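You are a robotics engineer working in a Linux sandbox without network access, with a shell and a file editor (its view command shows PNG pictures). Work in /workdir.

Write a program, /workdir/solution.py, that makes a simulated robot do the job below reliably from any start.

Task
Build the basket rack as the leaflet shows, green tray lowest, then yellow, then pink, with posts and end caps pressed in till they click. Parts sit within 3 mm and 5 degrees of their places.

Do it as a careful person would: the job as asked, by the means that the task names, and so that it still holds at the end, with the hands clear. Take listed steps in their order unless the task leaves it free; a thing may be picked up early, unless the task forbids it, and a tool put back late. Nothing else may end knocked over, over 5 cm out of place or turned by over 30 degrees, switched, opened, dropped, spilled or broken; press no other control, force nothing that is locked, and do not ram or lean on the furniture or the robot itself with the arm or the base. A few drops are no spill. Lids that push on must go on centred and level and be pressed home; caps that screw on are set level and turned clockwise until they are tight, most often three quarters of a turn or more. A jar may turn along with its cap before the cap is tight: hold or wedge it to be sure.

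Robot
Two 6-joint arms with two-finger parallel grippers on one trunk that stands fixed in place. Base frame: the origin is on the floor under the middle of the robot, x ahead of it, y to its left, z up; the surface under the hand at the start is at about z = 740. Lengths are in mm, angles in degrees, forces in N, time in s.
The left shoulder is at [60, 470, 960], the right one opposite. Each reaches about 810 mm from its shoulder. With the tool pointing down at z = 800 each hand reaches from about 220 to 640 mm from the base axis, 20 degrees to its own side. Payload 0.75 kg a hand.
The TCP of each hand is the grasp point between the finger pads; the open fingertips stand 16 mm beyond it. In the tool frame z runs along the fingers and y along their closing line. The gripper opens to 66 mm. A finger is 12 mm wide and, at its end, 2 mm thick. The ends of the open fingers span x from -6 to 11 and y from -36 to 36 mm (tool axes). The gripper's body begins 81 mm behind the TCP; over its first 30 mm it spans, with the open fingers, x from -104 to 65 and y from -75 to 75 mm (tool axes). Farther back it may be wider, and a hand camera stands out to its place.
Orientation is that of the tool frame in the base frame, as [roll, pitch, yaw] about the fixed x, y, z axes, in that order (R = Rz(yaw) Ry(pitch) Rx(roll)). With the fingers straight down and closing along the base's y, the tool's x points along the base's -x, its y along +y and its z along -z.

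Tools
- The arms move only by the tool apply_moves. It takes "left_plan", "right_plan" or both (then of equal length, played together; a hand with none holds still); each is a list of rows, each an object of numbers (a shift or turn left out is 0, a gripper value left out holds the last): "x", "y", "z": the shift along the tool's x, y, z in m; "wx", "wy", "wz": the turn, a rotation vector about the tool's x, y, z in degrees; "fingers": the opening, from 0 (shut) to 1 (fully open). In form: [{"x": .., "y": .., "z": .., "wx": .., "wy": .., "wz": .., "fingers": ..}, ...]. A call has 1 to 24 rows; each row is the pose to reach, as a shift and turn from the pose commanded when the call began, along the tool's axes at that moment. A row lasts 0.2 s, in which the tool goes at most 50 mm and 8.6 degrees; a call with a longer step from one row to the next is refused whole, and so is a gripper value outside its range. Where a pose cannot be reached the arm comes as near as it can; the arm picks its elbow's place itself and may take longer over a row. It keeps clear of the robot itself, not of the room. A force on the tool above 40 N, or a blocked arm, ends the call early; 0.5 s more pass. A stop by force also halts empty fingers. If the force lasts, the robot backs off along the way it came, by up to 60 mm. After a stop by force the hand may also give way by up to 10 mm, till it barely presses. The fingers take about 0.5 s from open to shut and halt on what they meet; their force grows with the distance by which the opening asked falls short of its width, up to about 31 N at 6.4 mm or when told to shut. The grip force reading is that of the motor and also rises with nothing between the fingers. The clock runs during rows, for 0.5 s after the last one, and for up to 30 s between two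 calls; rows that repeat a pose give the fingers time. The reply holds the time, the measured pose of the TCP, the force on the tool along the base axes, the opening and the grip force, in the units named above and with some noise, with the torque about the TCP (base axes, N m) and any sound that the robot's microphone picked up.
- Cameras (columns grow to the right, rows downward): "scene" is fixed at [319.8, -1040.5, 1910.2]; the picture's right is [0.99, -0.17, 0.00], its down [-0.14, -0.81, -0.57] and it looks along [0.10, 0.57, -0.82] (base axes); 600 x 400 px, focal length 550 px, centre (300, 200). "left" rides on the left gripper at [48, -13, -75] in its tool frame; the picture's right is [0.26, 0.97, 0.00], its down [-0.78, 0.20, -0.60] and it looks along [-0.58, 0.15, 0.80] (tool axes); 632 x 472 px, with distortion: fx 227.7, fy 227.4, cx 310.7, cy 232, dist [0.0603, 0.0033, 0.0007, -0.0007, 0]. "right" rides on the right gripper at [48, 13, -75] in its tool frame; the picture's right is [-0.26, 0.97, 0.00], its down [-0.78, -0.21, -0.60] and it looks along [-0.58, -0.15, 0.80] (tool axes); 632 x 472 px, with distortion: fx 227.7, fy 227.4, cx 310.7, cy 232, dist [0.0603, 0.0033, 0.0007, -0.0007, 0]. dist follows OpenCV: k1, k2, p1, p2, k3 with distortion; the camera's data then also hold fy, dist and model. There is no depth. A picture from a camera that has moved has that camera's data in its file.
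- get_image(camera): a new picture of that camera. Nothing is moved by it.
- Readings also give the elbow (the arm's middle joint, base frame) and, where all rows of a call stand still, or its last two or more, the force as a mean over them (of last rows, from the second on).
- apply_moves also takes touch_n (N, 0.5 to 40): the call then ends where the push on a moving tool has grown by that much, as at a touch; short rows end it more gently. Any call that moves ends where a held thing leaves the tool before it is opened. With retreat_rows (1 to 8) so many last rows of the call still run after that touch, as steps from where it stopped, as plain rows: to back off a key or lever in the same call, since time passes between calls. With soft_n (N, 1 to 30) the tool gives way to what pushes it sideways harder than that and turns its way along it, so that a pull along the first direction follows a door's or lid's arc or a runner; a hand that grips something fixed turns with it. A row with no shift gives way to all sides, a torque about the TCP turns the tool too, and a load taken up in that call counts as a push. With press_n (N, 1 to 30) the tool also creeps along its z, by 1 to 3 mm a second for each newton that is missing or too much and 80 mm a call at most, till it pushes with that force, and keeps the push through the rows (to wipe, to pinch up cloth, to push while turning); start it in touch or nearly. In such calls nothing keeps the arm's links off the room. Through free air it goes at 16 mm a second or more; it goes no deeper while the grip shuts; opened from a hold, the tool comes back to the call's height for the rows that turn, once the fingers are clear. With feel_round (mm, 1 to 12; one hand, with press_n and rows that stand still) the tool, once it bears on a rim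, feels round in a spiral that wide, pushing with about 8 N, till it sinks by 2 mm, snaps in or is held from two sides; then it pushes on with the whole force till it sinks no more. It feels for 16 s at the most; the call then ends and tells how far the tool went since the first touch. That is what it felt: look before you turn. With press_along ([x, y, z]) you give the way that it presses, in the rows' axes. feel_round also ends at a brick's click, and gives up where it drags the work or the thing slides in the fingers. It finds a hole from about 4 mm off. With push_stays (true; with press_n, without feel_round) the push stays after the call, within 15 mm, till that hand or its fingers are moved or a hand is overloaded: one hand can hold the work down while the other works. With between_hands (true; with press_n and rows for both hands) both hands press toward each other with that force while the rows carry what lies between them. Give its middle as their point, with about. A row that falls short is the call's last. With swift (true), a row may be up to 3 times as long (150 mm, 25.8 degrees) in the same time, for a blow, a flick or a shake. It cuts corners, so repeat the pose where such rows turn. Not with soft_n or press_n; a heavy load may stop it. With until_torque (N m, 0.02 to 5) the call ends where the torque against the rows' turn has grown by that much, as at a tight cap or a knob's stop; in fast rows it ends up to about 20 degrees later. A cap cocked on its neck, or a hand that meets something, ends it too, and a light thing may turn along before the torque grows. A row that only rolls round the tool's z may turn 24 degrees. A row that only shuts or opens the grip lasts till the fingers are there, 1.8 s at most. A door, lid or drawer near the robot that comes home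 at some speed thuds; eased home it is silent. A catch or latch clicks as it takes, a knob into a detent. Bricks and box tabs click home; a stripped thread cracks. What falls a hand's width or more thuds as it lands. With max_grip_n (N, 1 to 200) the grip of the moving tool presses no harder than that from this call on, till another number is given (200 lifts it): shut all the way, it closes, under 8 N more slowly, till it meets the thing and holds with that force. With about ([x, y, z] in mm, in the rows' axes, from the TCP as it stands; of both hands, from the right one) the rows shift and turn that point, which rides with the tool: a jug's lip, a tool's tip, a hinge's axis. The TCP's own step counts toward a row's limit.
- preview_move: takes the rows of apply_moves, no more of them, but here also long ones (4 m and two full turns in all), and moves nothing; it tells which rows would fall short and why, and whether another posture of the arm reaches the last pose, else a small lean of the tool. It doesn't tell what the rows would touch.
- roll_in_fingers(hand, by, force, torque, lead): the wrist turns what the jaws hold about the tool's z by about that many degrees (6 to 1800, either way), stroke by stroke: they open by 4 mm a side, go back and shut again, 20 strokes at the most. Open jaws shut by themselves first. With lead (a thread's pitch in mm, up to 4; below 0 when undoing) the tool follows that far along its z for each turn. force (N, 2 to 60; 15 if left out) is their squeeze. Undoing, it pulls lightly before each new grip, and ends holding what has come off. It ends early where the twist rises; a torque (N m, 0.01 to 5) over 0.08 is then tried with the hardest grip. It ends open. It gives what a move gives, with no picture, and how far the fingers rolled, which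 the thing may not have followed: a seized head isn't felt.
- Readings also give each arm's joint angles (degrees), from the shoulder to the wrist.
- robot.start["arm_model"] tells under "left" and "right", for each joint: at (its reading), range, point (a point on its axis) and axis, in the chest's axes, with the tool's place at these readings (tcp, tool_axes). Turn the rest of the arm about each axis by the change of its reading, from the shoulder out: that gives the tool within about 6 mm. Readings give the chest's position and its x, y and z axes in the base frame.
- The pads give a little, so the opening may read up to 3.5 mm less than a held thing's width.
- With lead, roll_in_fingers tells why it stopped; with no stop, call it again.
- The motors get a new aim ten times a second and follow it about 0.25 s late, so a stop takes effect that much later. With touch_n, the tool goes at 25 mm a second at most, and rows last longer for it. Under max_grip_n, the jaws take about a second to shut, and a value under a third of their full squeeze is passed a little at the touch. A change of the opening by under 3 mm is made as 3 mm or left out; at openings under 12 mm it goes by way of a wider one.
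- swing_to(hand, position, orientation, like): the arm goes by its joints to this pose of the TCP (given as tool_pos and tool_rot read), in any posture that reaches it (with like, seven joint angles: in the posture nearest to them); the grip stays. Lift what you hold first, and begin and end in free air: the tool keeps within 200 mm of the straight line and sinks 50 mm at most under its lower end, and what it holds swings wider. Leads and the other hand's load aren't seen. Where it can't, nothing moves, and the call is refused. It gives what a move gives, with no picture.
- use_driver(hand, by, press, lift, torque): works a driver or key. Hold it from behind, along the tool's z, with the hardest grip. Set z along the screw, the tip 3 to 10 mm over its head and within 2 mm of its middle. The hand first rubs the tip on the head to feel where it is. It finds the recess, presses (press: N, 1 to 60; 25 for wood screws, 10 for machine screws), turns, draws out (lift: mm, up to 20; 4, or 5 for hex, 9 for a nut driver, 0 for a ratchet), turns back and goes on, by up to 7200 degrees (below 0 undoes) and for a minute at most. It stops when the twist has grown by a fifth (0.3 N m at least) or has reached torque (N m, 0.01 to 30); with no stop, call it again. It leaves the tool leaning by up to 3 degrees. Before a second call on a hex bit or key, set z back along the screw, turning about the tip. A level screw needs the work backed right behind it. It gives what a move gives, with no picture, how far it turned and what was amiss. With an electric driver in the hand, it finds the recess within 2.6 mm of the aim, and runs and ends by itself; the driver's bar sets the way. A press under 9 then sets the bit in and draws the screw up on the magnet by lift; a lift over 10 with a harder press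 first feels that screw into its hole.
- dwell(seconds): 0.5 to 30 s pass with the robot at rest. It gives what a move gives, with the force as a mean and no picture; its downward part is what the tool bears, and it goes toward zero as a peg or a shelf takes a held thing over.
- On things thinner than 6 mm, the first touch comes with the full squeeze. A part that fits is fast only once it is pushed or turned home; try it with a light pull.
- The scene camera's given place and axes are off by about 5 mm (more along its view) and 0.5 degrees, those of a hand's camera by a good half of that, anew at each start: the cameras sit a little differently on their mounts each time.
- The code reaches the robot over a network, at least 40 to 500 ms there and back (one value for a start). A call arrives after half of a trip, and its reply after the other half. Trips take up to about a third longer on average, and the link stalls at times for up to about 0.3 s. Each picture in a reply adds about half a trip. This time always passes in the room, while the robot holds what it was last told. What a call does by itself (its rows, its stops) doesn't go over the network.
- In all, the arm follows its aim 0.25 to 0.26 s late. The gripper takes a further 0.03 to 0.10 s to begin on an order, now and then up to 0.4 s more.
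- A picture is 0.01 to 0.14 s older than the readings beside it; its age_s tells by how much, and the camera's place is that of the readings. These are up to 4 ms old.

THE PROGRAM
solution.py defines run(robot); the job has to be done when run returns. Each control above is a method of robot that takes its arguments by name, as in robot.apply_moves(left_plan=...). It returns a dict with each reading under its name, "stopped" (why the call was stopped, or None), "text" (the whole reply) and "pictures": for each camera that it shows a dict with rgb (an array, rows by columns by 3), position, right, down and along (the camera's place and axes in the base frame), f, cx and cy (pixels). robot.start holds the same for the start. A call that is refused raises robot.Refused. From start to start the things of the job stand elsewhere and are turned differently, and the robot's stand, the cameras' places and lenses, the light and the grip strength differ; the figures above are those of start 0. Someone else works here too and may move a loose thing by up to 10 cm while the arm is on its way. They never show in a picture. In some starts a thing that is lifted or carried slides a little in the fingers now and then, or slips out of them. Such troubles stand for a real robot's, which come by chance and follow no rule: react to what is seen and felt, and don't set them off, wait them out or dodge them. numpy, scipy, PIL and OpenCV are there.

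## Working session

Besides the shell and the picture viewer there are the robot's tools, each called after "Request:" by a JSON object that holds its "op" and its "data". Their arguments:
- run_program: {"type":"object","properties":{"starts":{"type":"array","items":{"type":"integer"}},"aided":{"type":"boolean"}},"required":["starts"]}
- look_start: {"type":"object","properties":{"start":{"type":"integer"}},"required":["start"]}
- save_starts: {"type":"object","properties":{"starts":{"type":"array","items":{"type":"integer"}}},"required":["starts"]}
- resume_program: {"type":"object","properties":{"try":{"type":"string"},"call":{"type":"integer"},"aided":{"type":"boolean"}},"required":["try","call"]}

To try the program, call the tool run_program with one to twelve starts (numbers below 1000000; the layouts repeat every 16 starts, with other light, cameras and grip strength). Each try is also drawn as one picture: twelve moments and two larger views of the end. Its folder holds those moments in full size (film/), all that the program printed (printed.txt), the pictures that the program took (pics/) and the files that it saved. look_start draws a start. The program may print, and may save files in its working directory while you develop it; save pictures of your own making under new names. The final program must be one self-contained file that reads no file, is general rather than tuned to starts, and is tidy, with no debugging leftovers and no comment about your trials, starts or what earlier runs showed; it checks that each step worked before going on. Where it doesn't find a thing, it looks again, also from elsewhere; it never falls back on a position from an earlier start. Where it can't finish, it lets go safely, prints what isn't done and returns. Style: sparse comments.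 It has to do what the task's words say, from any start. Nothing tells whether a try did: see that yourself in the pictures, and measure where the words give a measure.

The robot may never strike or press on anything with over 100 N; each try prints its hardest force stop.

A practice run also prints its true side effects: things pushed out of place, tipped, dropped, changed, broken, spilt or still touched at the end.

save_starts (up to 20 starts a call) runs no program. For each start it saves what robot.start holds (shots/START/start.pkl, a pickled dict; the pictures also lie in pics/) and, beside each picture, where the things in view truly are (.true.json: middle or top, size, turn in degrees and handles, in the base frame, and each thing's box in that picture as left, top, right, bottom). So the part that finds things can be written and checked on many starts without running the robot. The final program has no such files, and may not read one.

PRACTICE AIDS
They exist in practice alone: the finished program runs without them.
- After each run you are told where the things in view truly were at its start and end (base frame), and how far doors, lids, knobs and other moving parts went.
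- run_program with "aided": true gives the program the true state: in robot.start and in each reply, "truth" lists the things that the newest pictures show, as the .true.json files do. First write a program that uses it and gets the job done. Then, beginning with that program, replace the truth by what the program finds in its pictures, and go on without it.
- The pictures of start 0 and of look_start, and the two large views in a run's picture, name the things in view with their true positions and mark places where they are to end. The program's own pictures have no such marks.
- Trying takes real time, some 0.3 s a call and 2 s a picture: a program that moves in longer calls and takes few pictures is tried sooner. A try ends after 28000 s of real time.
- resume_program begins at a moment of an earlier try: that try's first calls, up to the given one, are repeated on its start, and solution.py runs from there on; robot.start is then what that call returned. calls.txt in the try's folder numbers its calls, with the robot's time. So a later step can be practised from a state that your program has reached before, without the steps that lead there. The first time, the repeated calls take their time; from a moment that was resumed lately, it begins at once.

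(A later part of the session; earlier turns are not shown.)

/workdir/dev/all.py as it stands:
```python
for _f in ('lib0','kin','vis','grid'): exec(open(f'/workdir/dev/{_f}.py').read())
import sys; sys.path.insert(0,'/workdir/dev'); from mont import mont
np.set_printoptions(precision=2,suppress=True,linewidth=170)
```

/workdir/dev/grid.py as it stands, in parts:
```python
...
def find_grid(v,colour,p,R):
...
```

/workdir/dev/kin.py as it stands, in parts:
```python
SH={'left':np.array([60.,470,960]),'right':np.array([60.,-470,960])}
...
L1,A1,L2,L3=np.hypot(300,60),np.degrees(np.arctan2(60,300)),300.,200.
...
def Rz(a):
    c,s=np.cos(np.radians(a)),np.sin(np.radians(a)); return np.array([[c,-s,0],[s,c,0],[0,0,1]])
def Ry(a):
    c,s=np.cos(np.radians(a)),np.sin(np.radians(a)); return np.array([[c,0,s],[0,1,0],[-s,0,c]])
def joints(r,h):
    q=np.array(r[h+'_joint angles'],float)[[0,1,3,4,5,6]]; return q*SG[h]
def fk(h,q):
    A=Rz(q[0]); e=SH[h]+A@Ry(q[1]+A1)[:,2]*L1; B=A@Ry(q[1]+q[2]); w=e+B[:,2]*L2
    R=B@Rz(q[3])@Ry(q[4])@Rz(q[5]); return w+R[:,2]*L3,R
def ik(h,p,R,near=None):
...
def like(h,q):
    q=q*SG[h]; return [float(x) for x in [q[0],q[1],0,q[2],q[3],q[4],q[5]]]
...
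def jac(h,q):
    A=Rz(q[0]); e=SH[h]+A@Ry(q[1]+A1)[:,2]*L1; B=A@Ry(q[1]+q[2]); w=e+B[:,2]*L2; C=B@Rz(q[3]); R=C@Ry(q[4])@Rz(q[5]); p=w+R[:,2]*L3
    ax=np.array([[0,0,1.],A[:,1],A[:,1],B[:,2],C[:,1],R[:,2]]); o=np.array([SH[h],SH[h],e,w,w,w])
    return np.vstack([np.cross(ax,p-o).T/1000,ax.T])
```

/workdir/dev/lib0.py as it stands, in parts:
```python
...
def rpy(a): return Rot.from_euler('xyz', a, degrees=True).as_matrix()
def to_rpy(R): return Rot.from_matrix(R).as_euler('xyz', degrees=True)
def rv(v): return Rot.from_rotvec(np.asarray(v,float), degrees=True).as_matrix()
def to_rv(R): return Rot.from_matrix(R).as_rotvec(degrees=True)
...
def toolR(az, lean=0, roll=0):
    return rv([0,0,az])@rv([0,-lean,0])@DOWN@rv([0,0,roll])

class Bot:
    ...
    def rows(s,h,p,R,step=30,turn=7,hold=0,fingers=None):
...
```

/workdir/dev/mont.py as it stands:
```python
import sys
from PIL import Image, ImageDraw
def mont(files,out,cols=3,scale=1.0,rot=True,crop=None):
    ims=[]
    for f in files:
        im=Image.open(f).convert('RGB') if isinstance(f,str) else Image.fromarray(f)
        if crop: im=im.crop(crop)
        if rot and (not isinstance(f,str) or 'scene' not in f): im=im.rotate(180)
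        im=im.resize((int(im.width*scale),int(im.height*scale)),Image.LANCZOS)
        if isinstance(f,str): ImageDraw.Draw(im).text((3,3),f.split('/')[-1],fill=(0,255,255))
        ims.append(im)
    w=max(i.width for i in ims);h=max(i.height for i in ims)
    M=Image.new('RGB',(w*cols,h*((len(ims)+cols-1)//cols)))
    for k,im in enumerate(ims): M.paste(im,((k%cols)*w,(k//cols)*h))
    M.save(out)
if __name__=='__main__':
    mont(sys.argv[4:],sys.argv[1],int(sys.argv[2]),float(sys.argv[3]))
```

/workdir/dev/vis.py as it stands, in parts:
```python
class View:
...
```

```bash
cd /workdir; cat > /tmp/t.py <<'EOF'
exec(open('dev/all.py').read())
MOUNT={'right':(np.array([48.,13,-74]),rv([-25.68,-33.37,100.8])),'left':(np.array([48.2,-12.8,-74.6]),rv([-31.16,-23.98,72.47]))}
def grav(q):
    A=Rz(q[0]); e=A@Ry(q[1]+A1)[:,2]*L1; B=A@Ry(q[1]+q[2]); w=e+B[:,2]*L2; C=B@Rz(q[3]); R=C@Ry(q[4])@Rz(q[5])
    ms=[(.8,e*.7),(.8,e+B[:,2]*180),(.8,w+R[:,2]*80)]
    ax=[(np.array([0,0,1.]),0*e,0),(A[:,1],0*e,0),(A[:,1],e,1),(B[:,2],w,2),(C[:,1],w,2),(R[:,2],w,2)]
    return np.array([sum(a@np.cross(c-o,[0,0,-9.8e-3*m]) for m,c in ms[k:]) for a,o,k in ax])
for s in (0,4,12):
  L=pickle.load(open(f'runs/005_start{s}/log.pkl','rb'))
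  for h in ('right','left'):
    D=[]
    for n,kw,r,c in L:
        if n!='get_image': last=r; continue
        if kw['camera']!=h: continue
        v=View(r['pictures'][h]); col='green' if h=='right' else 'yellow'
        T=[x for x in r['truth'] if x['name']=='basket tray' and abs(x['centre'][1]-(-170 if h=='right' else 170))<100]
        if not T: continue
        p0=np.array(T[0]['centre'])-[0,0,22]; R0=Rz(T[0]['yaw']); g=find_grid(v,col,p0,R0)
        if not g or g['n']<40: print('none'); continue
        if g['margin']<4: print('amb',g['n'],g['margin']); continue
        Rc=R0@g['R'].T@v.R; pc=p0+R0@g['R'].T@(v.p-g['p'])
        q=joints(last,h); D.append((q,np.array(last[h+'_tool_pos']),rpy(last[h+'_tool_rot']),v.p,v.R,pc,Rc,p0))
    CP,CR=MOUNT[h]
    def res(x,mode):
        E=[]
        for q,pt,Rt,vp,vR,pc,Rc,t0 in D:
            dq=x[:6].copy(); g=grav(q)
            if mode>=2: dq[1:5]+=x[13:17]*g[1:5]
            if mode>=1: Rt=vR@CR.T; pt=vp-Rt@CP
            p0,R0=fk(h,q); p,R=fk(h,q+dq); Rn=R@R0.T@Rt; p=p-p0+pt
            cp=p+Rn@(CP+x[6:9]); cR=Rn@rv(x[9:12])@CR
            E.append(np.r_[t0+Rz(x[12])@(cp-t0)-pc,to_rv(Rz(x[12])@cR@Rc.T)*4])
        return np.r_[np.ravel(E),.4*x/np.array([2]*6+[2]*3+[.25]*3+[.3]+[.2,.2,1,1])]
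    for mode in (0,1,2):
        so=least_squares(res,np.zeros(17),args=(mode,),loss='soft_l1'); E=so.fun[:-17].reshape(-1,6); print(s,h,len(D),mode,so.x,' rms',E.std(0)/[1,1,1,4,4,4])
EOF
python3 /tmp/t.py
```

```text
amb 76 1
0 right 9 0 [ 0.61 -0.05  0.23 -1.68 -0.47  1.77  0.91 -3.47  2.04  0.28 -0.1   0.07 -0.36  0.    0.    0.    0.  ]  rms [0.43 0.21 0.63 0.05 0.06 0.04]
0 right 9 1 [ 0.63 -0.15  0.31 -1.7  -0.47  1.82  0.72 -3.24  2.42  0.3  -0.1   0.07 -0.3   0.    0.    0.    0.  ]  rms [0.48 0.18 0.63 0.06 0.05 0.02]
0 right 9 2 [ 0.63 -1.3  -0.12 -1.72 -0.48  1.84  0.7  -3.22  2.53  0.29 -0.09  0.07 -0.29  0.14  0.12 -0.16  0.03]  rms [0.46 0.19 0.43 0.04 0.07 0.03]
amb 95 2
0 left 9 0 [-1.02 -0.63  1.15  2.24 -1.81  1.46 -1.57  1.05  4.8   0.11 -0.4   0.01  0.5   0.    0.    0.    0.  ]  rms [0.64 0.6  0.45 0.05 0.05 0.12]
0 left 9 1 [-1.   -0.7   1.28  2.26 -1.87  1.47 -1.57  0.97  4.91  0.07 -0.39  0.02  0.48  0.    0.    0.    0.  ]  rms [0.64 0.57 0.46 0.05 0.06 0.13]
0 left 9 2 [-1.   -1.44  0.99  2.25 -1.82  1.47 -1.71  1.02  5.36  0.06 -0.42  0.02  0.48  0.08  0.08  0.59  0.02]  rms [0.61 0.55 0.36 0.07 0.07 0.08]
4 right 10 0 [ 1.43 -0.5   0.97 -3.73 -1.6   1.56  5.46 -2.46 -2.78  0.03  0.05  0.06 -0.63  0.    0.    0.    0.  ]  rms [0.53 0.4  0.62 0.09 0.06 0.1 ]
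4 right 10 1 [ 1.42 -0.51  0.85 -3.72 -1.5   1.55  5.31 -2.2  -2.37  0.04  0.08  0.06 -0.64  0.    0.    0.    0.  ]  rms [0.52 0.36 0.71 0.07 0.06 0.09]
4 right 10 2 [ 1.43 -1.9   0.27 -3.74 -1.49  1.59  5.25 -2.15 -2.04  0.05  0.08  0.06 -0.62  0.17  0.17  0.03  0.09]  rms [0.49 0.39 0.43 0.06 0.07 0.09]
none
4 left 9 0 [ 0.91  0.71 -1.44 -1.96  2.5  -0.84 -2.29 -0.27  3.31 -0.04  0.12 -0.   -0.26  0.    0.    0.    0.  ]  rms [0.49 0.31 0.35 0.09 0.1  0.13]
4 left 9 1 [ 0.86  0.77 -1.55 -1.95  2.57 -0.78 -2.29 -0.31  3.44 -0.07  0.13 -0.   -0.19  0.    0.    0.    0.  ]  rms [0.43 0.36 0.32 0.09 0.1  0.13]
4 left 9 2 [ 0.87  1.24 -1.06 -1.95  2.54 -0.77 -2.2  -0.33  3.3  -0.05  0.16 -0.   -0.18 -0.06 -0.14 -0.27  0.2 ]  rms [0.4  0.34 0.27 0.1  0.1  0.12]
amb 119 2
12 right 9 0 [-1.91  1.07 -1.97  3.39  3.74  0.76 -1.49  0.97  0.97 -0.12  0.25 -0.01  0.81  0.    0.    0.    0.  ]  rms [0.65 0.76 0.37 0.15 0.2  0.28]
12 right 9 1 [-1.93  1.03 -1.96  3.45  3.81  0.78 -1.61  1.16  1.3  -0.11  0.26 -0.01  0.85  0.    0.    0.    0.  ]  rms [0.69 0.71 0.35 0.18 0.2  0.31]
12 right 9 2 [-1.93  1.64 -1.37  3.44  3.74  0.79 -1.45  1.19  1.04 -0.14  0.31 -0.01  0.86 -0.07 -0.16 -0.69  0.29]  rms [0.67 0.62 0.33 0.22 0.2  0.26]
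amb 48 3
12 left 9 0 [ 1.2   0.28 -0.67 -2.58  1.6  -0.59 -2.38 -1.37 -3.14  0.13  0.18  0.02 -0.93  0.    0.    0.    0.  ]  rms [0.35 0.16 0.42 0.05 0.07 0.09]
12 left 9 1 [ 1.21  0.19 -0.52 -2.57  1.6  -0.58 -2.81 -1.33 -3.43  0.12  0.17  0.02 -0.98  0.    0.    0.    0.  ]  rms [0.36 0.16 0.44 0.07 0.08 0.07]
12 left 9 2 [ 1.21  0.48 -0.52 -2.56  1.59 -0.57 -2.77 -1.34 -3.48  0.13  0.18  0.02 -0.98 -0.03 -0.   -0.1   0.07]  rms [0.36 0.16 0.41 0.07 0.09 0.07]
```

```bash
cd /workdir; cat > dev/caldata.py <<'EOF'
exec(open('/workdir/dev/all.py').read())
MOUNT={'right':(np.array([48.,13,-74]),rv([-25.68,-33.37,100.8])),'left':(np.array([48.2,-12.8,-74.6]),rv([-31.16,-23.98,72.47]))}
def grav(q):
    A=Rz(q[0]); e=A@Ry(q[1]+A1)[:,2]*L1; B=A@Ry(q[1]+q[2]); w=e+B[:,2]*L2; C=B@Rz(q[3]); R=C@Ry(q[4])@Rz(q[5])
    ms=[(.8,e*.7),(.8,e+B[:,2]*180),(.8,w+R[:,2]*80)]
    ax=[(np.array([0,0,1.]),0*e,0),(A[:,1],0*e,0),(A[:,1],e,1),(B[:,2],w,2),(C[:,1],w,2),(R[:,2],w,2)]
    return np.array([sum(a@np.cross(c-o,[0,0,-9.8e-3*m]) for m,c in ms[k:]) for a,o,k in ax])
def load(path,h):
    L=pickle.load(open(path,'rb')); D=[]
    for n,kw,r,c in L:
        if n!='get_image': last=r; continue
        if kw['camera']!=h: continue
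        v=View(r['pictures'][h]); col='green' if h=='right' else 'yellow'
        T=[x for x in r['truth'] if x['name']=='basket tray' and abs(x['centre'][1]-(-170 if h=='right' else 170))<100]
        if not T: continue
        p0=np.array(T[0]['centre'])-[0,0,22]; R0=Rz(T[0]['yaw']); g=find_grid(v,col,p0,R0)
        if not g or g['n']<40 or g['margin']<4: continue
        Rc=R0@g['R'].T@v.R; pc=p0+R0@g['R'].T@(v.p-g['p'])
        q=joints(last,h); D.append((q,np.array(last[h+'_tool_pos']),rpy(last[h+'_tool_rot']),v.p,v.R,pc,Rc,p0))
    return D
EOF
cat > /tmp/t.py <<'EOF'
exec(open('dev/caldata.py').read())
DD={}
for s in (0,4,12):
  for h in ('right','left'):
    D=DD[s,h]=load(f'runs/005_start{s}/log.pkl',h); CP,CR=MOUNT[h]
    if s==0: continue
    print(s,h)
    for q,pt,Rt,vp,vR,pc,Rc,t0 in D:
        Rtt=Rc@CR.T; ptt=pc-Rtt@CP; w=to_rv(Rtt@Rt.T)
        print(q.round(0),'dp',ptt-pt,'dR',w,'dq',np.linalg.solve(jac(h,q),np.r_[np.degrees((ptt-pt)/1000),w]))
pickle.dump(DD,open('/tmp/DD.pkl','wb'))
EOF
python3 /tmp/t.py
```

```text
4 right
[28. 26. 85.  0. 70.  4.] dp [-3.69 -2.78  2.64] dR [-2.51 -2.62  0.44] dq [ 1.4  -1.73  2.32 -3.67 -1.71  2.3 ]
[ 37.  36.  64.  -6.  95. -23.] dp [ 1.2  -2.44  4.12] dR [-2.59 -3.49  0.01] dq [ 1.24 -1.23  1.44 -3.7  -1.23  2.09]
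[20. 32. 81.  4. 72. 48.] dp [-6.67  0.85  2.46] dR [-2.92 -2.26  0.48] dq [ 1.82 -2.09  2.92 -3.53 -2.15  2.58]
[28. 29. 78.  1. 49. -2.] dp [-5.83 -0.18  1.69] dR [-2.08 -2.43  0.42] dq [ 1.37 -1.75  2.92 -4.07 -2.37  2.33]
[ 35.  36.  70.   8.  71. -57.] dp [ 1.75 -3.12 -0.21] dR [-2.42 -2.91  0.  ] dq [ 1.01 -0.88  1.3  -3.85 -1.69  1.82]
[  9.  34.  81.  38.  66. -96.] dp [-2.57 -5.18 -6.48] dR [-3.62 -0.72  0.19] dq [ 0.69 -0.67  1.07 -3.68 -1.66  1.38]
[ 47.  37.  75. -36.  55.  74.] dp [-7.75  8.42  3.99] dR [-0.73 -2.95  1.71] dq [ 1.96 -1.09  2.39 -4.21 -1.55  3.2 ]
[ 23.  31.  88.  31.  28. 104.] dp [-7.27 10.19  2.86] dR [-2.15 -1.68  0.9 ] dq [ 2.17 -1.01  0.99 -4.84 -1.83  3.61]
[ 34.  32.  86. -17.  31. 146.] dp [-6.81 14.86  5.14] dR [-1.1  -2.34  1.67] dq [ 2.36 -0.46  0.48 -4.93 -0.79  3.8 ]
[21. 26. 78. -0. 78. 62.] dp [-4.85  2.26  2.76] dR [-2.81 -2.57  0.27] dq [ 1.96 -1.81  2.39 -3.56 -1.93  2.57]
4 left
[-28.  26.  86.   0.  70.  -4.] dp [ 0.4   1.37 -1.83] dR [-0.7   2.51  2.07] dq [ 0.97  1.28 -1.73 -1.95  2.34 -0.36]
[-37.  37.  63.   6.  95.  22.] dp [-1.09  1.94 -1.63] dR [-0.32  2.37  1.91] dq [ 0.91  1.11 -1.46 -1.87  2.1  -0.49]
[-28.  30.  79.  -1.  49.   2.] dp [ 2.93  2.4  -3.41] dR [-1.08  2.79  1.93] dq [ 0.98  1.55 -2.47 -2.26  2.88 -0.27]
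[-35.  36.  70.  -8.  70.  57.] dp [-0.47  0.12 -1.16] dR [-0.41  2.64  1.71] dq [ 0.64  1.22 -1.87 -1.74  2.47 -0.97]
[ -9.  33.  81. -38.  66.  97.] dp [ 1.42 -2.89  3.63] dR [-2.01  2.27  0.9 ] dq [ 0.46  1.07 -1.8  -1.79  2.45 -1.3 ]
[-46.  37.  75.  35.  55. -74.] dp [ 6.19  9.24 -3.89] dR [-0.46  2.01  3.13] dq [ 1.45  1.12 -2.05 -2.55  2.14  0.48]
[ -23.   31.   88.  -31.   28. -104.] dp [ 3.6   2.23 -3.77] dR [-1.91  2.78  1.17] dq [ 1.1   1.33 -1.81 -2.47  2.67 -0.05]
[ -34.   32.   86.   16.   31. -146.] dp [ 4.45  8.82 -6.02] dR [-0.82  2.52  2.66] dq [ 1.34  1.   -1.37 -3.1   1.95  0.73]
[-21.  26.  78.   0.  78. -62.] dp [-0.09  2.55 -2.14] dR [-1.1   2.48  1.92] dq [ 1.13  1.23 -1.55 -2.01  2.21 -0.3 ]
12 right
[ 37.  37.  63.  -6.  95. -22.] dp [-1.07 -6.75  1.37] dR [ 0.69  4.27 -2.56] dq [-1.92  1.41 -2.45  3.16  4.02 -0.33]
[20. 31. 81.  4. 72. 48.] dp [ 0.9  -4.02  1.43] dR [ 2.29  3.93 -2.85] dq [-2.    1.67 -2.89  3.63  4.17 -0.28]
[28. 29. 78.  1. 49. -2.] dp [ 2.6  -7.26 -3.3 ] dR [ 1.96  4.61 -2.46] dq [-1.97  1.67 -3.01  4.39  4.52 -0.81]
[ 35.  36.  70.   8.  70. -57.] dp [-0.4  -6.66  1.06] dR [ 0.98  4.46 -2.13] dq [-1.81  1.15 -2.1   3.31  4.1   0.  ]
[  9.  34.  81.  38.  66. -97.] dp [ 3.2  -1.62  8.37] dR [ 3.14  3.6  -1.21] dq [-1.45  1.54 -3.14  2.58  4.76  1.62]
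[ 46.  37.  75. -36.  55.  74.] dp [  5.94 -16.43  -6.17] dR [ 0.59  3.59 -4.27] dq [-2.27  0.94 -1.89  4.35  2.87 -1.4 ]
[ 23.  31.  88.  31.  28. 104.] dp [ 6.3  -8.01 -1.93] dR [ 2.95  4.12 -1.93] dq [-2.2   1.43 -2.48  3.87  4.39 -0.28]
[ 34.  32.  86. -17.  31. 147.] dp [  6.73 -15.92  -6.7 ] dR [ 1.11  3.96 -3.77] dq [-2.3   1.09 -1.91  5.46  3.26 -2.32]
[22. 26. 78. -0. 78. 61.] dp [ 0.52 -4.61  0.05] dR [ 2.34  3.89 -2.55] dq [-2.1   1.69 -2.7   3.7   3.77 -0.45]
12 left
[-28.  26.  85.   0.  70.  -4.] dp [2.51 1.42 3.79] dR [-1.63  2.42  1.75] dq [ 1.43  0.88 -2.23 -2.76  2.72  0.71]
[-37.  36.  64.   6.  95.  22.] dp [0.24 0.97 3.99] dR [-1.07  2.61  1.35] dq [ 1.13  1.   -2.45 -2.38  2.86  0.5 ]
[-28.  31.  78.  -1.  49.   2.] dp [2.47 3.66 3.14] dR [-1.86  2.62  1.52] dq [ 1.38  0.66 -2.11 -3.4   2.92  0.98]
[-35.  36.  70.  -8.  70.  57.] dp [-0.11  2.42  5.58] dR [-1.18  2.67  1.29] dq [ 1.13  0.38 -1.62 -2.48  2.8   0.12]
[ -9.  33.  81. -38.  66.  97.] dp [ 3.81  2.69 10.34] dR [-2.35  1.79  0.92] dq [ 1.23  0.55 -2.16 -1.89  3.22 -0.84]
[-47.  37.  75.  36.  55. -73.] dp [ 2.48  8.38 -0.23] dR [-1.17  2.15  2.29] dq [ 1.37 -0.09 -0.72 -3.12  1.17  1.02]
[ -23.   31.   88.  -31.   28. -104.] dp [4.68 8.55 3.18] dR [-2.38  2.14  1.32] dq [ 1.89  0.21 -0.96 -3.8   2.57  1.66]
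[ -34.   32.   86.   16.   31. -146.] dp [ 3.54 11.91  0.7 ] dR [-1.48  2.23  2.14] dq [ 1.83 -0.32 -0.25 -4.5   1.25  2.52]
[-21.  26.  78.   0.  78. -62.] dp [3.58 3.04 3.55] dR [-2.12  2.06  1.45] dq [ 1.67  1.06 -2.42 -2.77  2.49  0.9 ]
```

```bash
cd /workdir; cat > /tmp/t.py <<'EOF'
exec(open('dev/caldata.py').read())
DD=pickle.load(open('/tmp/DD.pkl','rb'))
def fkx(h,q,x):
    g=grav(q); q=q+x[:6]; q[1:3]+=x[16:18]*(g[1:3]-[8,3.5]); q[3:5]+=x[24:26]*g[3:5]
    A=rv([x[18],x[19],0])@Rz(q[0]); e=SH[h]+x[13:16]+A@Ry(q[1]+A1)[:,2]*(L1+x[20]); B=A@Ry(q[1]+q[2]); w=e+B[:,2]*(L2+x[21])
    R=B@Rz(q[3])@rv([x[22],0,0])@Ry(q[4])@rv([x[23],0,0])@Rz(q[5]); return w+R[:,2]*L3,R
base=np.array([2]*6+[2.5]*3+[.3]*3+[.29]+[.4,.4,.01]+[1e-3]*10)
def sig(**k):
    s=base.copy()
    for a,(sl,v) in dict(b=(slice(13,16),5),f=(slice(16,18),.3),t=(slice(18,20),.5),l=(slice(20,22),3),w=(slice(22,24),1),g=(slice(24,26),2)).items():
        if a in k: s[sl]=v
    return s
for key,D in DD.items():
    h=key[1];CP,CR=MOUNT[h]
    def res(x,S):
        E=[]
        for q,pt,Rt,vp,vR,pc,Rc,t0 in D:
            Rt=vR@CR.T; pt=vp-Rt@CP
            p0,R0=fk(h,q); p,R=fkx(h,q,x); Rn=R@R0.T@Rt; p=p-p0+pt
            cp=p+Rn@(CP+x[6:9]); cR=Rn@rv(x[9:12])@CR
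            E.append(np.r_[t0+Rz(x[12])@(cp-t0)-pc,to_rv(Rz(x[12])@cR@Rc.T)*4])
        return np.r_[np.ravel(E),.3*x/S]
    print(key)
    for m in ('','b','f','l','t','w','bf','bfltwg'):
        so=least_squares(res,np.zeros(26),args=(sig(**{a:1 for a in m}),)); E=so.fun[:-26].reshape(-1,6); print('  %-6s %.1f'%(m,so.cost),E.std(0)/[1,1,1,4,4,4],so.x.round(1) if m in('b','bfltwg') else '')
EOF
python3 /tmp/t.py
```

```text
(0, 'right')
         3.9 [0.44 0.16 0.62 0.06 0.05 0.04] 
  b      3.3 [0.38 0.23 0.56 0.05 0.05 0.03] [ 0.4  0.5 -0.3 -1.7 -0.4  1.8  0.6 -3.4  3.2  0.3 -0.1  0.1 -0.1 -3.6  0.9  2.7  0.   0.  -0.  -0.   0.  -0.   0.   0.  -0.   0. ]
  f      2.8 [0.41 0.16 0.41 0.05 0.07 0.04] 
  l      3.3 [0.42 0.16 0.54 0.05 0.05 0.04] 
  t      1.3 [0.24 0.21 0.23 0.03 0.05 0.02] 
  w      3.8 [0.41 0.17 0.63 0.06 0.05 0.03] 
  bf     2.3 [0.32 0.17 0.4  0.04 0.07 0.03] 
  bfltwg 0.9 [0.2  0.12 0.14 0.02 0.05 0.01] [ 0.5  0.2 -0.  -1.4 -0.5  1.8  0.7 -3.4  3.3  0.3 -0.1  0.1 -0.  -2.6 -0.2  1.6  0.  -0.  -0.2 -0.3  0.2  0.8  0.   0.  -0.2  0.2]
(0, 'left')
         5.2 [0.51 0.42 0.41 0.04 0.05 0.07] 
  b      2.3 [0.3  0.29 0.33 0.04 0.05 0.03] [-0.5  0.4 -0.3  2.2 -1.5  1.6 -1.9  1.3  5.8  0.1 -0.4  0.   0.1 -7.3 -1.3  3.   0.   0.   0.  -0.   0.  -0.  -0.  -0.   0.   0. ]
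  f      4.9 [0.51 0.43 0.33 0.04 0.04 0.07] 
  l      4.2 [0.54 0.47 0.32 0.04 0.05 0.03] 
  t      3.8 [0.36 0.45 0.23 0.04 0.04 0.07] 
  w      5.0 [0.44 0.43 0.43 0.03 0.06 0.07] 
  bf     2.1 [0.32 0.28 0.28 0.04 0.03 0.03] 
  bfltwg 1.3 [0.22 0.25 0.14 0.02 0.04 0.02] [-0.6  0.2  0.   2.  -1.5  1.5 -1.8  1.3  6.   0.1 -0.4  0.   0.1 -6.3 -0.6  1.5 -0.  -0.1  0.2 -0.2  0.8 -0.1 -0.   0.   0.3  0.2]
(4, 'right')
         6.3 [0.43 0.29 0.68 0.07 0.06 0.09] 
  b      4.9 [0.3  0.32 0.62 0.06 0.06 0.09] [ 1.3  0.4 -0.2 -3.7 -1.3  1.5  5.2 -2.3 -1.6  0.   0.1  0.1 -0.6 -4.1 -0.7  2.9  0.   0.  -0.  -0.  -0.  -0.   0.  -0.  -0.   0. ]
  f      4.5 [0.4  0.32 0.42 0.06 0.07 0.08] 
  l      5.5 [0.4  0.29 0.6  0.06 0.06 0.09] 
  t      3.5 [0.26 0.37 0.3  0.04 0.05 0.1 ] 
  w      6.0 [0.4  0.29 0.68 0.06 0.07 0.08] 
  bf     3.5 [0.25 0.28 0.41 0.05 0.07 0.09] 
  bfltwg 2.0 [0.19 0.2  0.22 0.02 0.05 0.08] [ 1.3  0.2  0.2 -3.6 -1.4  1.5  5.2 -2.3 -1.   0.   0.1  0.1 -0.5 -3.6 -1.2  2.1  0.   0.1 -0.2 -0.4  0.6  0.9  0.1 -0.2  0.   0.2]
(4, 'left')
         3.8 [0.31 0.26 0.27 0.06 0.07 0.07] 
  b      1.6 [0.2  0.29 0.26 0.04 0.06 0.03] [ 0.6  0.3 -0.5 -2.   2.1 -0.8 -2.1 -0.4  3.8 -0.1  0.1 -0.  -0.1  3.9  0.5  1.2 -0.  -0.  -0.   0.   0.   0.  -0.   0.   0.   0. ]
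  f      3.6 [0.29 0.26 0.25 0.07 0.07 0.07] 
  l      1.9 [0.17 0.29 0.31 0.04 0.05 0.03] 
  t      3.3 [0.28 0.3  0.17 0.05 0.07 0.08] 
  w      3.8 [0.32 0.25 0.27 0.06 0.07 0.07] 
  bf     1.5 [0.2  0.27 0.24 0.04 0.05 0.04] 
  bfltwg 1.0 [0.11 0.27 0.13 0.03 0.03 0.02] [ 0.7  0.4 -0.4 -1.8  2.  -0.8 -2.1 -0.4  4.3 -0.1  0.1 -0.  -0.1  3.3  0.6 -0.5 -0.   0.1 -0.2 -0.1  2.5 -0.7 -0.1  0.   0.3  0.1]
(12, 'right')
         12.7 [0.5  0.34 0.25 0.12 0.15 0.16] 
  b      3.0 [0.28 0.26 0.27 0.07 0.11 0.04] [-1.1  0.3 -0.1  3.5  2.8  0.9 -1.3  1.2  2.4 -0.1  0.2  0.   0.2  8.8 -4.4  4.2 -0.  -0.   0.   0.   0.   0.  -0.  -0.   0.   0. ]
  f      12.6 [0.47 0.35 0.26 0.12 0.15 0.16] 
  l      4.9 [0.34 0.44 0.3  0.07 0.1  0.04] 
  t      12.3 [0.45 0.36 0.26 0.12 0.15 0.17] 
  w      12.7 [0.5  0.34 0.25 0.12 0.15 0.16] 
  bf     3.0 [0.28 0.24 0.26 0.07 0.11 0.04] 
  bfltwg 1.9 [0.19 0.22 0.28 0.05 0.06 0.04] [-1.1  0.3  0.5  3.3  2.6  0.9 -1.3  1.4  3.4 -0.2  0.1  0.   0.2  8.1 -4.5  3.   0.   0.   0.3 -0.3  2.1  1.  -0.1 -0.   0.6  0.4]
(12, 'left')
         3.5 [0.32 0.19 0.42 0.06 0.08 0.05] 
  b      2.6 [0.29 0.24 0.41 0.06 0.08 0.03] [ 0.5  0.1 -0.1 -2.6  1.4 -0.6 -2.7 -1.3 -3.1  0.1  0.2  0.  -0.3  5.6  5.8  1.2 -0.   0.   0.  -0.   0.   0.   0.   0.   0.   0. ]
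  f      3.4 [0.33 0.2  0.38 0.07 0.08 0.05] 
  l      2.8 [0.27 0.15 0.42 0.06 0.08 0.03] 
  t      3.4 [0.32 0.2  0.41 0.06 0.08 0.05] 
  w      3.4 [0.32 0.19 0.42 0.06 0.08 0.05] 
  bf     2.5 [0.3  0.23 0.36 0.06 0.08 0.03] 
  bfltwg 2.1 [0.28 0.14 0.29 0.05 0.08 0.03] [ 0.5  0.   0.3 -2.6  1.3 -0.7 -2.8 -1.4 -2.5  0.1  0.1  0.  -0.3  5.2  6.4 -0.8 -0.1  0.1 -0.1 -0.3  2.5  0.5  0.1  0.   0.5  0.1]
```

```bash
cd /workdir; df -h . | tail -1
cat > dev/core.py <<'EOF'
import numpy as np, cv2, pickle, time
from scipy.spatial.transform import Rotation as Rot
exec(open('/workdir/dev/lib0.py').read().split('class Bot')[0]) if False else None
EOF
python3 - <<'EOF'
s=open('/workdir/dev/lib0.py').read().split('class Bot')[0]
open('/workdir/dev/base.py','w').write(s)
EOF
cat > dev/core.py <<'EOF'

MOUNT={'right':(np.array([48.,13,-74]),rv([-25.68,-33.37,100.8])),'left':(np.array([48.2,-12.8,-74.6]),rv([-31.16,-23.98,72.47]))}
PRIOR=np.array([1.5,.7,.7,3,3,2, 2.5,2.5,2.5, .3,.3,.3, 6,6,3, .3,.3, 1.5,1, .1,.1])
def grav(q):
    s,c=np.sin(np.radians([q[1]+A1,q[1]+q[2],q[3],q[4]])),np.cos(np.radians([q[1]+A1,q[1]+q[2],q[3],q[4]]))
    t=.63*(s[1]*c[3]+c[1]*c[2]*s[3]); e=3.76*s[1]+t
    return np.array([0,6.47*s[0]+e,e,-.63*s[1]*s[2]*s[3],.63*(s[1]*c[2]*c[3]+c[1]*s[3]),0])
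def fkx(h,q,x):
    g=grav(q); q=q+x[:6]; q[1:3]+=x[19:21]*(g[1:3]-[8,3.5])
    A=rv([x[15],x[16],0])@Rz(q[0]); e=SH[h]+x[12:15]+A@Ry(q[1]+A1)[:,2]*(L1+x[17]); B=A@Ry(q[1]+q[2]); w=e+B[:,2]*(L2+x[18])
    R=B@Rz(q[3])@Ry(q[4])@Rz(q[5]); return w+R[:,2]*L3,R
def solve_near(f,J,p,R,q,n=6):
    q=q.copy()
    for _ in range(n):
        p1,R1=f(q); e=np.r_[np.degrees((p-p1)/1000),.2*to_rv(R@R1.T)]; A=J(q)*np.array([1,1,1,.2,.2,.2])[:,None]
        q+=np.linalg.solve(A.T@A+1e-5*np.eye(6),A.T@e)
    return q
class Arm:
    def __init__(s,bot,h):
        s.b=bot; s.h=h; s.x=np.zeros(len(PRIOR)); s.bias=np.zeros(6); s.qc=s.q.copy(); s.qc-=s.sag(s.qc)[0]; s.open=1.0
    @property
    def q(s):
        r=s.b.last; h=s.h; q=joints(r,h)
        return q
    def read(s): return np.array(s.b.last[s.h+'_tool_pos'],float),rpy(s.b.last[s.h+'_tool_rot'])
    def correct(s,p,R,q,x=None):
        p0,R0=fk(s.h,q); p1,R1=fkx(s.h,q,s.x if x is None else x); return p+p1-p0,R1@R0.T@R
    def pose(s): return s.correct(*s.read(),s.q)
    def camera(s,shot,x=None):
        x=s.x if x is None else x; CP,CR=MOUNT[s.h]; Rt=shot.R0@CR.T
        p,R=s.correct(shot.p0-Rt@CP,Rt,shot.q,x); return p+R@(CP+x[6:9]),R@rv(x[9:12])@CR
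    def look(s):
        v=View(s.b.call('get_image',camera=s.h)['pictures'][s.h]); v.p0,v.R0,v.q,v.h_=v.p,v.R,s.q,s.h
        v.p,v.R=s.camera(v); v.tool=s.pose(); s.b.views.append(v); return v
    def sag(s,q):
        g=grav(q); return g*[0,.16,.135,.8,.6,0]+s.bias,np.array([.26,.087*abs(g[1])+.02,.42,.17,.12,.24])
    def joints_for(s,p,R,near):
        q=ik(s.h,p,R,near)
        if q is None: q=near
        return solve_near(lambda q:fkx(s.h,q,s.x),lambda q:jac(s.h,q),p,R,q)
    def send(s,qs,fingers=None,**kw):
        h=s.h
        for k in range(0,len(qs),24):
            p0,R0=fk(h,s.qc); rows=[]
            for q in qs[k:k+24]:
                p,R=fk(h,q); row=dict(zip(('x','y','z','wx','wy','wz'),map(float,np.r_[R0.T@(p-p0)/1000,to_rv(R0.T@R)])))
                if fingers is not None: row['fingers']=float(fingers)
                rows.append(row)
            r=s.b.call('apply_moves',**{h+'_plan':rows},**kw); s.qc=q.copy()
            if r['stopped'] or 'reach' in r['text']: print('!!',r['stopped'],[l for l in r['text'].split('\n') if 'reach' in l]); break
        return r
    def swing(s,q):
        qc=q-s.sag(q)[0]; p,R=fk(s.h,qc)
        r=s.b.call('swing_to',hand=s.h,position=p.tolist(),orientation=to_rpy(R).tolist(),like=like(s.h,qc)); s.qc=qc; return r
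    def line(s,p,R=None,step=15,hold=1,fingers=None,**kw):
        p0,R0=s.pose(); R=R0 if R is None else R; p=np.asarray(p,float); w=to_rv(R0.T@R)
        n=int(max(1,np.ceil(np.linalg.norm(p-p0)/step),np.ceil(np.linalg.norm(w)/min(5,step/3))))
        q0=s.q; f0=fkx(s.h,q0,s.x); dp=f0[0]-p0; dR=f0[1]@R0.T
        lag=q0-s.qc; qs=[]; q=q0; ref=q0.copy()
        for i in range(1,n+1):
            q=solve_near(lambda q:fkx(s.h,q,s.x),lambda q:jac(s.h,q),p0+(p-p0)*i/n+dp,dR@R0@rv(w*i/n),q,4)
            c,wd=s.sag(q); d=q-ref; lag=lag+c-s.sag(ref)[0]
            t=np.clip(np.abs(d)/.12,0,1); edge=np.where(d>0,np.minimum(lag,c-wd*.85),np.maximum(lag,c+wd*.85))
            lag=lag+t*(edge-lag); qs.append(q-lag); ref=q
        return s.send(qs+[qs[-1]]*hold,fingers,**kw)
    def servo(s,p,R,tol=.7,n=5,step=15,verbose=False):
        for i in range(n):
            s.line(p,R,step); p1,R1=s.pose(); e=p1-p; w=to_rv(R1@R.T)
            if verbose: print('   servo',i,e.round(1),w.round(1))
            if np.linalg.norm(e)<tol and np.linalg.norm(w)<tol: break
        return e
    def grip(s,f,n=4,**kw):
        return s.send([s.qc]*n,f,**kw)
    def force(s): return np.array(s.b.last[s.h+'_force'])
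    def width(s): return s.b.last[s.h+'_gripper_width']
class Bot:
    def __init__(s,robot):
        s.r=robot; s.last=robot.start; s.log=[]; s.views=[]; s.obs=[]; s.trays=[]
        s.arm={h:Arm(s,h) for h in ('left','right')}
    def call(s,name,**kw):
        r=getattr(s.r,name)(**kw)
        if 'left_tool_pos' in r:
            s.last=r
            for l in r['text'].split('\n'):
                if 'click' in l or 'sound' in l or 'thud' in l or 'heard' in l: print('  SOUND',r['time_s'],l)
        if 'truth' in r: s.truth=r['truth']
        s.log.append((name,kw,{k:v for k,v in r.items() if k!='pictures'})); return r
    def save(s):
        for v in s.views: v.rgb=cv2.imencode('.png',v.rgb)[1]
        pickle.dump((s.log,[v.__dict__ for v in s.views],{h:a.x for h,a in s.arm.items()}),open('log.pkl','wb'))
    def calibrate(s):
        n=len(PRIOR); hs=('left','right')
        def res(x):
            E=[]
            for v,k,pc,Rc in s.obs:
                i=hs.index(v.h_); p,R=s.arm[v.h_].camera(v,x[i*n:i*n+n]); t=x[2*n+3*k:2*n+3*k+3]; T=Rz(t[2])
                E.append(np.r_[p-T@pc-[t[0],t[1],740],4*to_rv(R@(T@Rc).T)])
            return np.r_[np.ravel(E),.3*x[:2*n]/np.r_[PRIOR,PRIOR]]
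        so=least_squares(res,np.r_[s.arm['left'].x,s.arm['right'].x,np.ravel(s.trays)],loss='soft_l1',f_scale=.7)
        s.arm['left'].x,s.arm['right'].x=so.x[:n],so.x[n:2*n]; s.trays=list(so.x[2*n:].reshape(-1,3))
        print('cal rms',so.fun[:-2*n].reshape(-1,6).std(0),np.round(s.trays,1))
EOF
cat > dev/e5.py <<'EOF'
def quickcal(b,h,cols,trays,P):
    a=b.arm[h]
    for p,R in P:
        p=np.array(p,float)
        if h=='left': M=np.diag([1.,-1,1]); p=M@p; R=M@R@M
        a.swing(ik(h,p,R)); v=a.look()
        for k,col in enumerate(cols):
            t=b.trays[k]; g=find_grid(v,col,np.array([t[0],t[1],740.]),Rz(t[2]))
            if g and g['n']>60 and g['margin']>5: b.obs.append((v,k,g['R'].T@(v.p-g['p']),g['R'].T@v.R))
CAL=[([470,-250,900],toolR(25,0)),([450,-200,930],toolR(60,-15)),([500,-300,880],toolR(-30,-5)),([560,-200,930],toolR(30,25)),
     ([540,-280,900],toolR(90,35)),([520,-120,900],toolR(-10,35)),([580,-200,900],toolR(45,40,150))]
def run(robot):
    np.set_printoptions(precision=1,suppress=True,linewidth=170)
    b=Bot(robot); a=b.arm['right']; l=b.arm['left']
    b.trays=[np.array([572,-160,-90.]),np.array([585,183,-81.]),np.array([572,-475,-90.])]
    l.swing(ik('left',[300,400,1020],toolR(0,10)))
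    quickcal(b,'right',['green','yellow','pink'],b.trays,CAL)
    b.calibrate(); print(a.x)
    t=b.trays[0]; off=np.r_[t[:2]-[572,-160],0]
    R=toolR(0,45); P=np.array([412,-283,812.])+off
    a.swing(a.joints_for(P+[-30,0,80],R,ik('right',P,R))); a.look()
    a.servo(P+[-30,0,30],R,verbose=True); a.look()
    a.servo(P,R,verbose=True); a.look()
    r=a.grip(0); print(r['text']); a.look()
    a.line(P+[0,0,70],R); a.look()
    H=np.array([t[0],t[1],740])+Rz(t[2])@[126.2,-73.9,44]; print(H)
    g=812-744
    for dz in (30,12,4):
        a.servo(H+[0,0,g+dz],R,verbose=True); a.look()
    a.line(H+[0,0,g-8],R,step=4); print(a.pose()[0]-H-[0,0,g],a.force()); a.look()
    q0=a.qc.copy(); J=jac('right',a.q); K=np.array([100,100,100,60,60,30.])
    for F in range(3,34,3):
        dq=np.degrees(J.T@[0,0,-F,0,0,0]/K)
        r=a.send([q0+dq]*2); print(F,a.pose()[0]-H-[0,0,g],a.force(),r['right_torque'],a.q-a.qc,a.width())
    a.look()
    a.send([q0+dq*.5,q0,q0]); print(a.pose()[0]-H-[0,0,g],a.force())
    a.grip(1); a.line(a.pose()[0]+[-40,0,40],R); a.look()
    b.save()
EOF
cat dev/base.py dev/kin.py dev/vis.py dev/grid.py dev/core.py dev/e5.py > solution.py; python3 -c "
exec(open('solution.py').read())
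g1=grav
exec(open('dev/caldata.py').read().split('def load')[0])
q=np.array([10,30,70,40,50,20.]);print(g1(q),grav(q))"
```

```text
/dev/vda        252G  1.6G   80G   2% /
[ 0.    8.31  4.04 -0.31  0.22  0.  ] [ 0.    8.31  4.04 -0.3   0.22 -0.  ]
```

Request:
{"op": "run_program", "data": {"starts": [0], "aided": true}}

```text
start 0: the program crashed; ended at 70 s after 58 calls; force stops 0; side effects: rk post is still touched; rk post is still touched; picture: runs/006_start0/film.png
truly, at the start (base frame, mm): basket tray middle [572.0, -160.0, 762.0], turned -90.0 degrees; basket tray middle [585.0, 183.0, 762.0], turned -81.0 degrees; basket tray middle [572.0, -475.0, 762.0], turned -90.0 degrees; rack post middle [361.0, 139.0, 751.0], turned -162.0 degrees; rack post middle [412.0, 17.0, 786.0], turned -90.0 degrees; rack post middle [412.0, -38.0, 786.0], turned -90.0 degrees; rack post middle [457.0, -97.0, 751.0], turned 66.0 degrees; rack post middle [433.0, -171.0, 751.0], turned -63.0 degrees; rack post middle [412.0, -283.0, 786.0], turned -90.0 degrees; rack post middle [412.0, -338.0, 786.0], turned -90.0 degrees; rack post middle [406.0, -545.0, 751.0], turned -138.0 degrees; end cap middle [406.0, 231.0, 750.0], turned -120.0 degrees; end cap middle [446.0, 160.0, 750.0], turned 107.0 degrees; end cap middle [393.0, -447.0, 750.0], turned -100.0 degrees; end cap middle [342.0, -630.0, 750.0], turned 91.0 degrees
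truly, at the end (base frame, mm): basket tray middle [560.0, -156.0, 762.0], turned -85.0 degrees; basket tray middle [585.0, 183.0, 762.0], turned -81.0 degrees; basket tray middle [572.0, -475.0, 762.0], turned -90.0 degrees; rack post middle [361.0, 139.0, 751.0], turned -162.0 degrees; rack post middle [412.0, 17.0, 786.0], turned -90.0 degrees; rack post middle [412.0, -38.0, 786.0], turned -90.0 degrees; rack post middle [443.0, -97.0, 751.0], turned 1.0 degrees; rack post middle [428.0, -173.0, 751.0], turned -152.0 degrees; rack post middle [453.0, -301.0, 781.0], turned -96.0 degrees; rack post middle [410.0, -340.0, 787.0], turned -91.0 degrees; rack post middle [406.0, -545.0, 751.0], turned -138.0 degrees; end cap middle [406.0, 231.0, 750.0], turned -120.0 degrees; end cap middle [446.0, 160.0, 750.0], turned 107.0 degrees; end cap middle [393.0, -447.0, 750.0], turned -100.0 degrees; end cap middle [342.0, -630.0, 750.0], turned 91.0 degrees; leaflet middle [827.0, -257.0, 873.0], turned -78.0 degrees
0, 0.0, 0.0], [0.0, 1.0, 0.0], [0.0, 0.0, 1.0]]
[ 502.  -291.7  784. ]
   servo 0 [-0.6 -0.4 -0.6] [-0.2  0.2 -0.1]
   servo 1 [1.8 0.3 1.1] [ 0.2 -0.2 -0. ]
   servo 2 [ 0.6  0.2 -0.1] [-0. -0. -0.]
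   servo 0 [-0.8  0.4 -0.1] [0.  0.1 0.3]
   servo 1 [-0.8  1.  -1. ] [-0.1  0.2 -0.1]
   servo 2 [-0.9  0.1 -1.3] [-0.1  0.3 -0.2]
   servo 3 [0.5 0.5 0.7] [ 0.2 -0.2  0. ]
   servo 4 [-0.2 -0.1 -0.2] [-0.1  0.1  0.2]
   servo 0 [ 0.1 -0.7  1.1] [-0.2 -0.2  0. ]
   servo 1 [-1.  -0.4 -2.3] [ 0.   0.3 -0.1]
   servo 2 [ 0.1  0.2 -1.3] [-0.2  0.2  0.3]
   servo 3 [ 0.3  0.2 -0.5] [-0.  -0.2  0.2]
[ 2.8  0.  -0.4] [-1.5 -1.4  8.4]
3 [ 3.1  0.  -0.5] [-0.6 -0.2 14.4] [0.07, 0.12, 0.01] [-0.2 -0.9 -0.8  0.3  0.5 -0.9] 19.1
6 [ 3.5 -0.4 -0.7] [ 1.2 -1.  18.9] [0.05, 0.08, 0.06] [-0.2 -1.6 -1.2 -1.3  1.   0.8] 19.1
9 [ 2.9 -0.5 -1.7] [ 1.8 -0.2 23.8] [0.02, -0.06, -0.07] [-0.2 -2.5 -1.7 -0.5  1.  -0.5] 18.9
12 [-14.1  -3.7 -33.2] [-0.8  1.9 10.5] [-0.06, -0.01, 0.01] [ 0.3 -0.6 -0.7 -0.2  0.5 -0.4] 16.0
15 [-25.8  -9.6 -53.4] [1.1 0.2 2.6] [-0.07, -0.02, 0.06] [ 0.2  0.4 -0.1  0.2 -0.  -0.4] 15.8
18 [-30.6 -12.7 -61.4] [1.4 2.2 1.5] [0.02, -0.1, -0.09] [ 0.   0.3 -0.3  0.6 -0.2 -0.7] 15.8
21 [-30.5 -13.2 -62.3] [4.5 2.7 7.8] [0.06, -0.03, -0.12] [ 0.  -0.4 -0.7 -0.2  0.1 -0.2] 15.8
24 [-29.9 -13.1 -62.7] [ 6.9  2.6 15.8] [0.09, 0.08, -0.07] [-0.1 -1.1 -1.2 -1.4  0.2  0.6] 15.8
27 [-30.2 -14.1 -62.8] [ 8.7  2.8 18.3] [0.21, 0.08, -0.17] [-0.1 -1.9 -1.9 -0.3  0.5 -0.1] 15.8
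30 [-30.1 -14.  -62.9] [ 8.7  4.1 23.4] [0.05, 0.27, -0.2] [-0.1 -2.7 -2.4 -0.8  0.7 -0.2] 15.8
33 [-31.5 -14.3 -67.6] [13.   5.2 24.3] [0.13, 0.12, -0.34] [-0.2 -3.  -2.7 -2.   0.8  1.2] 15.7
Traceback (most recent call last):
  File "solution.py", line 292, in run
    a.send([q0+dq*.5,q0,q0]); print(a.pose()[0]-H-[0,0,g],a.force())
    ~~~~~~^^^^^^^^^^^^^^^^^^
  File "solution.py", line 204, in send
    r=s.b.call('apply_moves',**{h+'_plan':rows},**kw); s.qc=q.copy()
  File "solution.py", line 236, in call
    r=getattr(s.r,name)(**kw)
Refused: row 1 steps farther than a row can; nothing moved
```

```bash
cd /workdir; cat runs/006*/printed.txt
```

```text
cal rms [0.1 0.1 0.2 0.1 0.2 0. ] [[ 577.3 -166.3  -90.6]
 [ 594.7  177.5  -81.8]
 [ 573.9 -481.6  -90.6]]
[-0.2  0.2  0.2 -1.4 -0.5  1.9  0.7 -3.3  3.1  0.3 -0.1  0.1 -0.   0.   1.3 -0.2 -0.3  0.1  0.7  0.   0. ]
   servo 0 [-0.4  0.   0.1] [-0.4 -0.1  0.6]
   servo 0 [1.3 2.1 1.1] [-0.  -0.1  0.1]
   servo 1 [1.5 1.3 0.9] [ 0.4 -0.3 -0.1]
   servo 2 [-0.9 -1.1 -1. ] [-0.2  0.1 -0.1]
   servo 3 [ 0.2 -0.4 -0.1] [-0.   0.  -0.3]
time_s: 34.7
left_tool_pos: [299.9, 399.4, 1019.5]
left_tool_rot: [-180.0, 9.7, 179.9]
left_force: [1.2, -0.2, -0.1]
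left_mean force: [0.66, -0.36, 0.06]
left_torque: [0.02, 0.02, 0.04]
left_gripper_width: 66.1
left_grasp_force: 0.0
left_joint angles: [18.9, -26.3, 0.0, 123.7, -3.2, 73.4, 19.5]
left_elbow: [-14.9, 496.0, 1255.1]
right_tool_pos: [417.0, -290.0, 811.2]
right_tool_rot: [-178.9, 44.7, -179.1]
right_force: [-0.1, 0.0, -0.4]
right_mean force: [-0.25, -0.3, -0.09]
right_torque: [-0.02, -0.02, -0.02]
right_gripper_width: 19.1
right_grasp_force: 31.3
right_joint angles: [40.0, 19.0, 0.0, 135.6, -111.1, 29.4, 144.1]
right_elbow: [177.9, -371.2, 1223.9]
right joints allow a turn about the tool's z of: [30.0, -320.0]
chest position: [-0.1, 0.1, 959.9]
chest axes: [[1.0, 0.0, 0.0], [0.0, 1.0, 0.0], [0.0, 0.0, 1.0]]
[ 502.  -291.7  784. ]
   servo 0 [-0.6 -0.4 -0.6] [-0.2  0.2 -0.1]
   servo 1 [1.8 0.3 1.1] [ 0.2 -0.2 -0. ]
   servo 2 [ 0.6  0.2 -0.1] [-0. -0. -0.]
   servo 0 [-0.8  0.4 -0.1] [0.  0.1 0.3]
   servo 1 [-0.8  1.  -1. ] [-0.1  0.2 -0.1]
   servo 2 [-0.9  0.1 -1.3] [-0.1  0.3 -0.2]
   servo 3 [0.5 0.5 0.7] [ 0.2 -0.2  0. ]
   servo 4 [-0.2 -0.1 -0.2] [-0.1  0.1  0.2]
   servo 0 [ 0.1 -0.7  1.1] [-0.2 -0.2  0. ]
   servo 1 [-1.  -0.4 -2.3] [ 0.   0.3 -0.1]
   servo 2 [ 0.1  0.2 -1.3] [-0.2  0.2  0.3]
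   servo 3 [ 0.3  0.2 -0.5] [-0.  -0.2  0.2]
[ 2.8  0.  -0.4] [-1.5 -1.4  8.4]
3 [ 3.1  0.  -0.5] [-0.6 -0.2 14.4] [0.07, 0.12, 0.01] [-0.2 -0.9 -0.8  0.3  0.5 -0.9] 19.1
6 [ 3.5 -0.4 -0.7] [ 1.2 -1.  18.9] [0.05, 0.08, 0.06] [-0.2 -1.6 -1.2 -1.3  1.   0.8] 19.1
9 [ 2.9 -0.5 -1.7] [ 1.8 -0.2 23.8] [0.02, -0.06, -0.07] [-0.2 -2.5 -1.7 -0.5  1.  -0.5] 18.9
12 [-14.1  -3.7 -33.2] [-0.8  1.9 10.5] [-0.06, -0.01, 0.01] [ 0.3 -0.6 -0.7 -0.2  0.5 -0.4] 16.0
15 [-25.8  -9.6 -53.4] [1.1 0.2 2.6] [-0.07, -0.02, 0.06] [ 0.2  0.4 -0.1  0.2 -0.  -0.4] 15.8
18 [-30.6 -12.7 -61.4] [1.4 2.2 1.5] [0.02, -0.1, -0.09] [ 0.   0.3 -0.3  0.6 -0.2 -0.7] 15.8
21 [-30.5 -13.2 -62.3] [4.5 2.7 7.8] [0.06, -0.03, -0.12] [ 0.  -0.4 -0.7 -0.2  0.1 -0.2] 15.8
24 [-29.9 -13.1 -62.7] [ 6.9  2.6 15.8] [0.09, 0.08, -0.07] [-0.1 -1.1 -1.2 -1.4  0.2  0.6] 15.8
27 [-30.2 -14.1 -62.8] [ 8.7  2.8 18.3] [0.21, 0.08, -0.17] [-0.1 -1.9 -1.9 -0.3  0.5 -0.1] 15.8
30 [-30.1 -14.  -62.9] [ 8.7  4.1 23.4] [0.05, 0.27, -0.2] [-0.1 -2.7 -2.4 -0.8  0.7 -0.2] 15.8
33 [-31.5 -14.3 -67.6] [13.   5.2 24.3] [0.13, 0.12, -0.34] [-0.2 -3.  -2.7 -2.   0.8  1.2] 15.7
Traceback (most recent call last):
  File "solution.py", line 292, in run
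    a.send([q0+dq*.5,q0,q0]); print(a.pose()[0]-H-[0,0,g],a.force())
    ~~~~~~^^^^^^^^^^^^^^^^^^
  File "solution.py", line 204, in send
    r=s.b.call('apply_moves',**{h+'_plan':rows},**kw); s.qc=q.copy()
  File "solution.py", line 236, in call
    r=getattr(s.r,name)(**kw)
Refused: row 1 steps farther than a row can; nothing moved
```

```bash
cd /workdir; P=runs/006_start0/pics; F=($(ls $P/*_right.png | tail -n +9)); python3 dev/mont.py v/a.png 4 0.75 ${F[@]}
```

```text
(no output)
```

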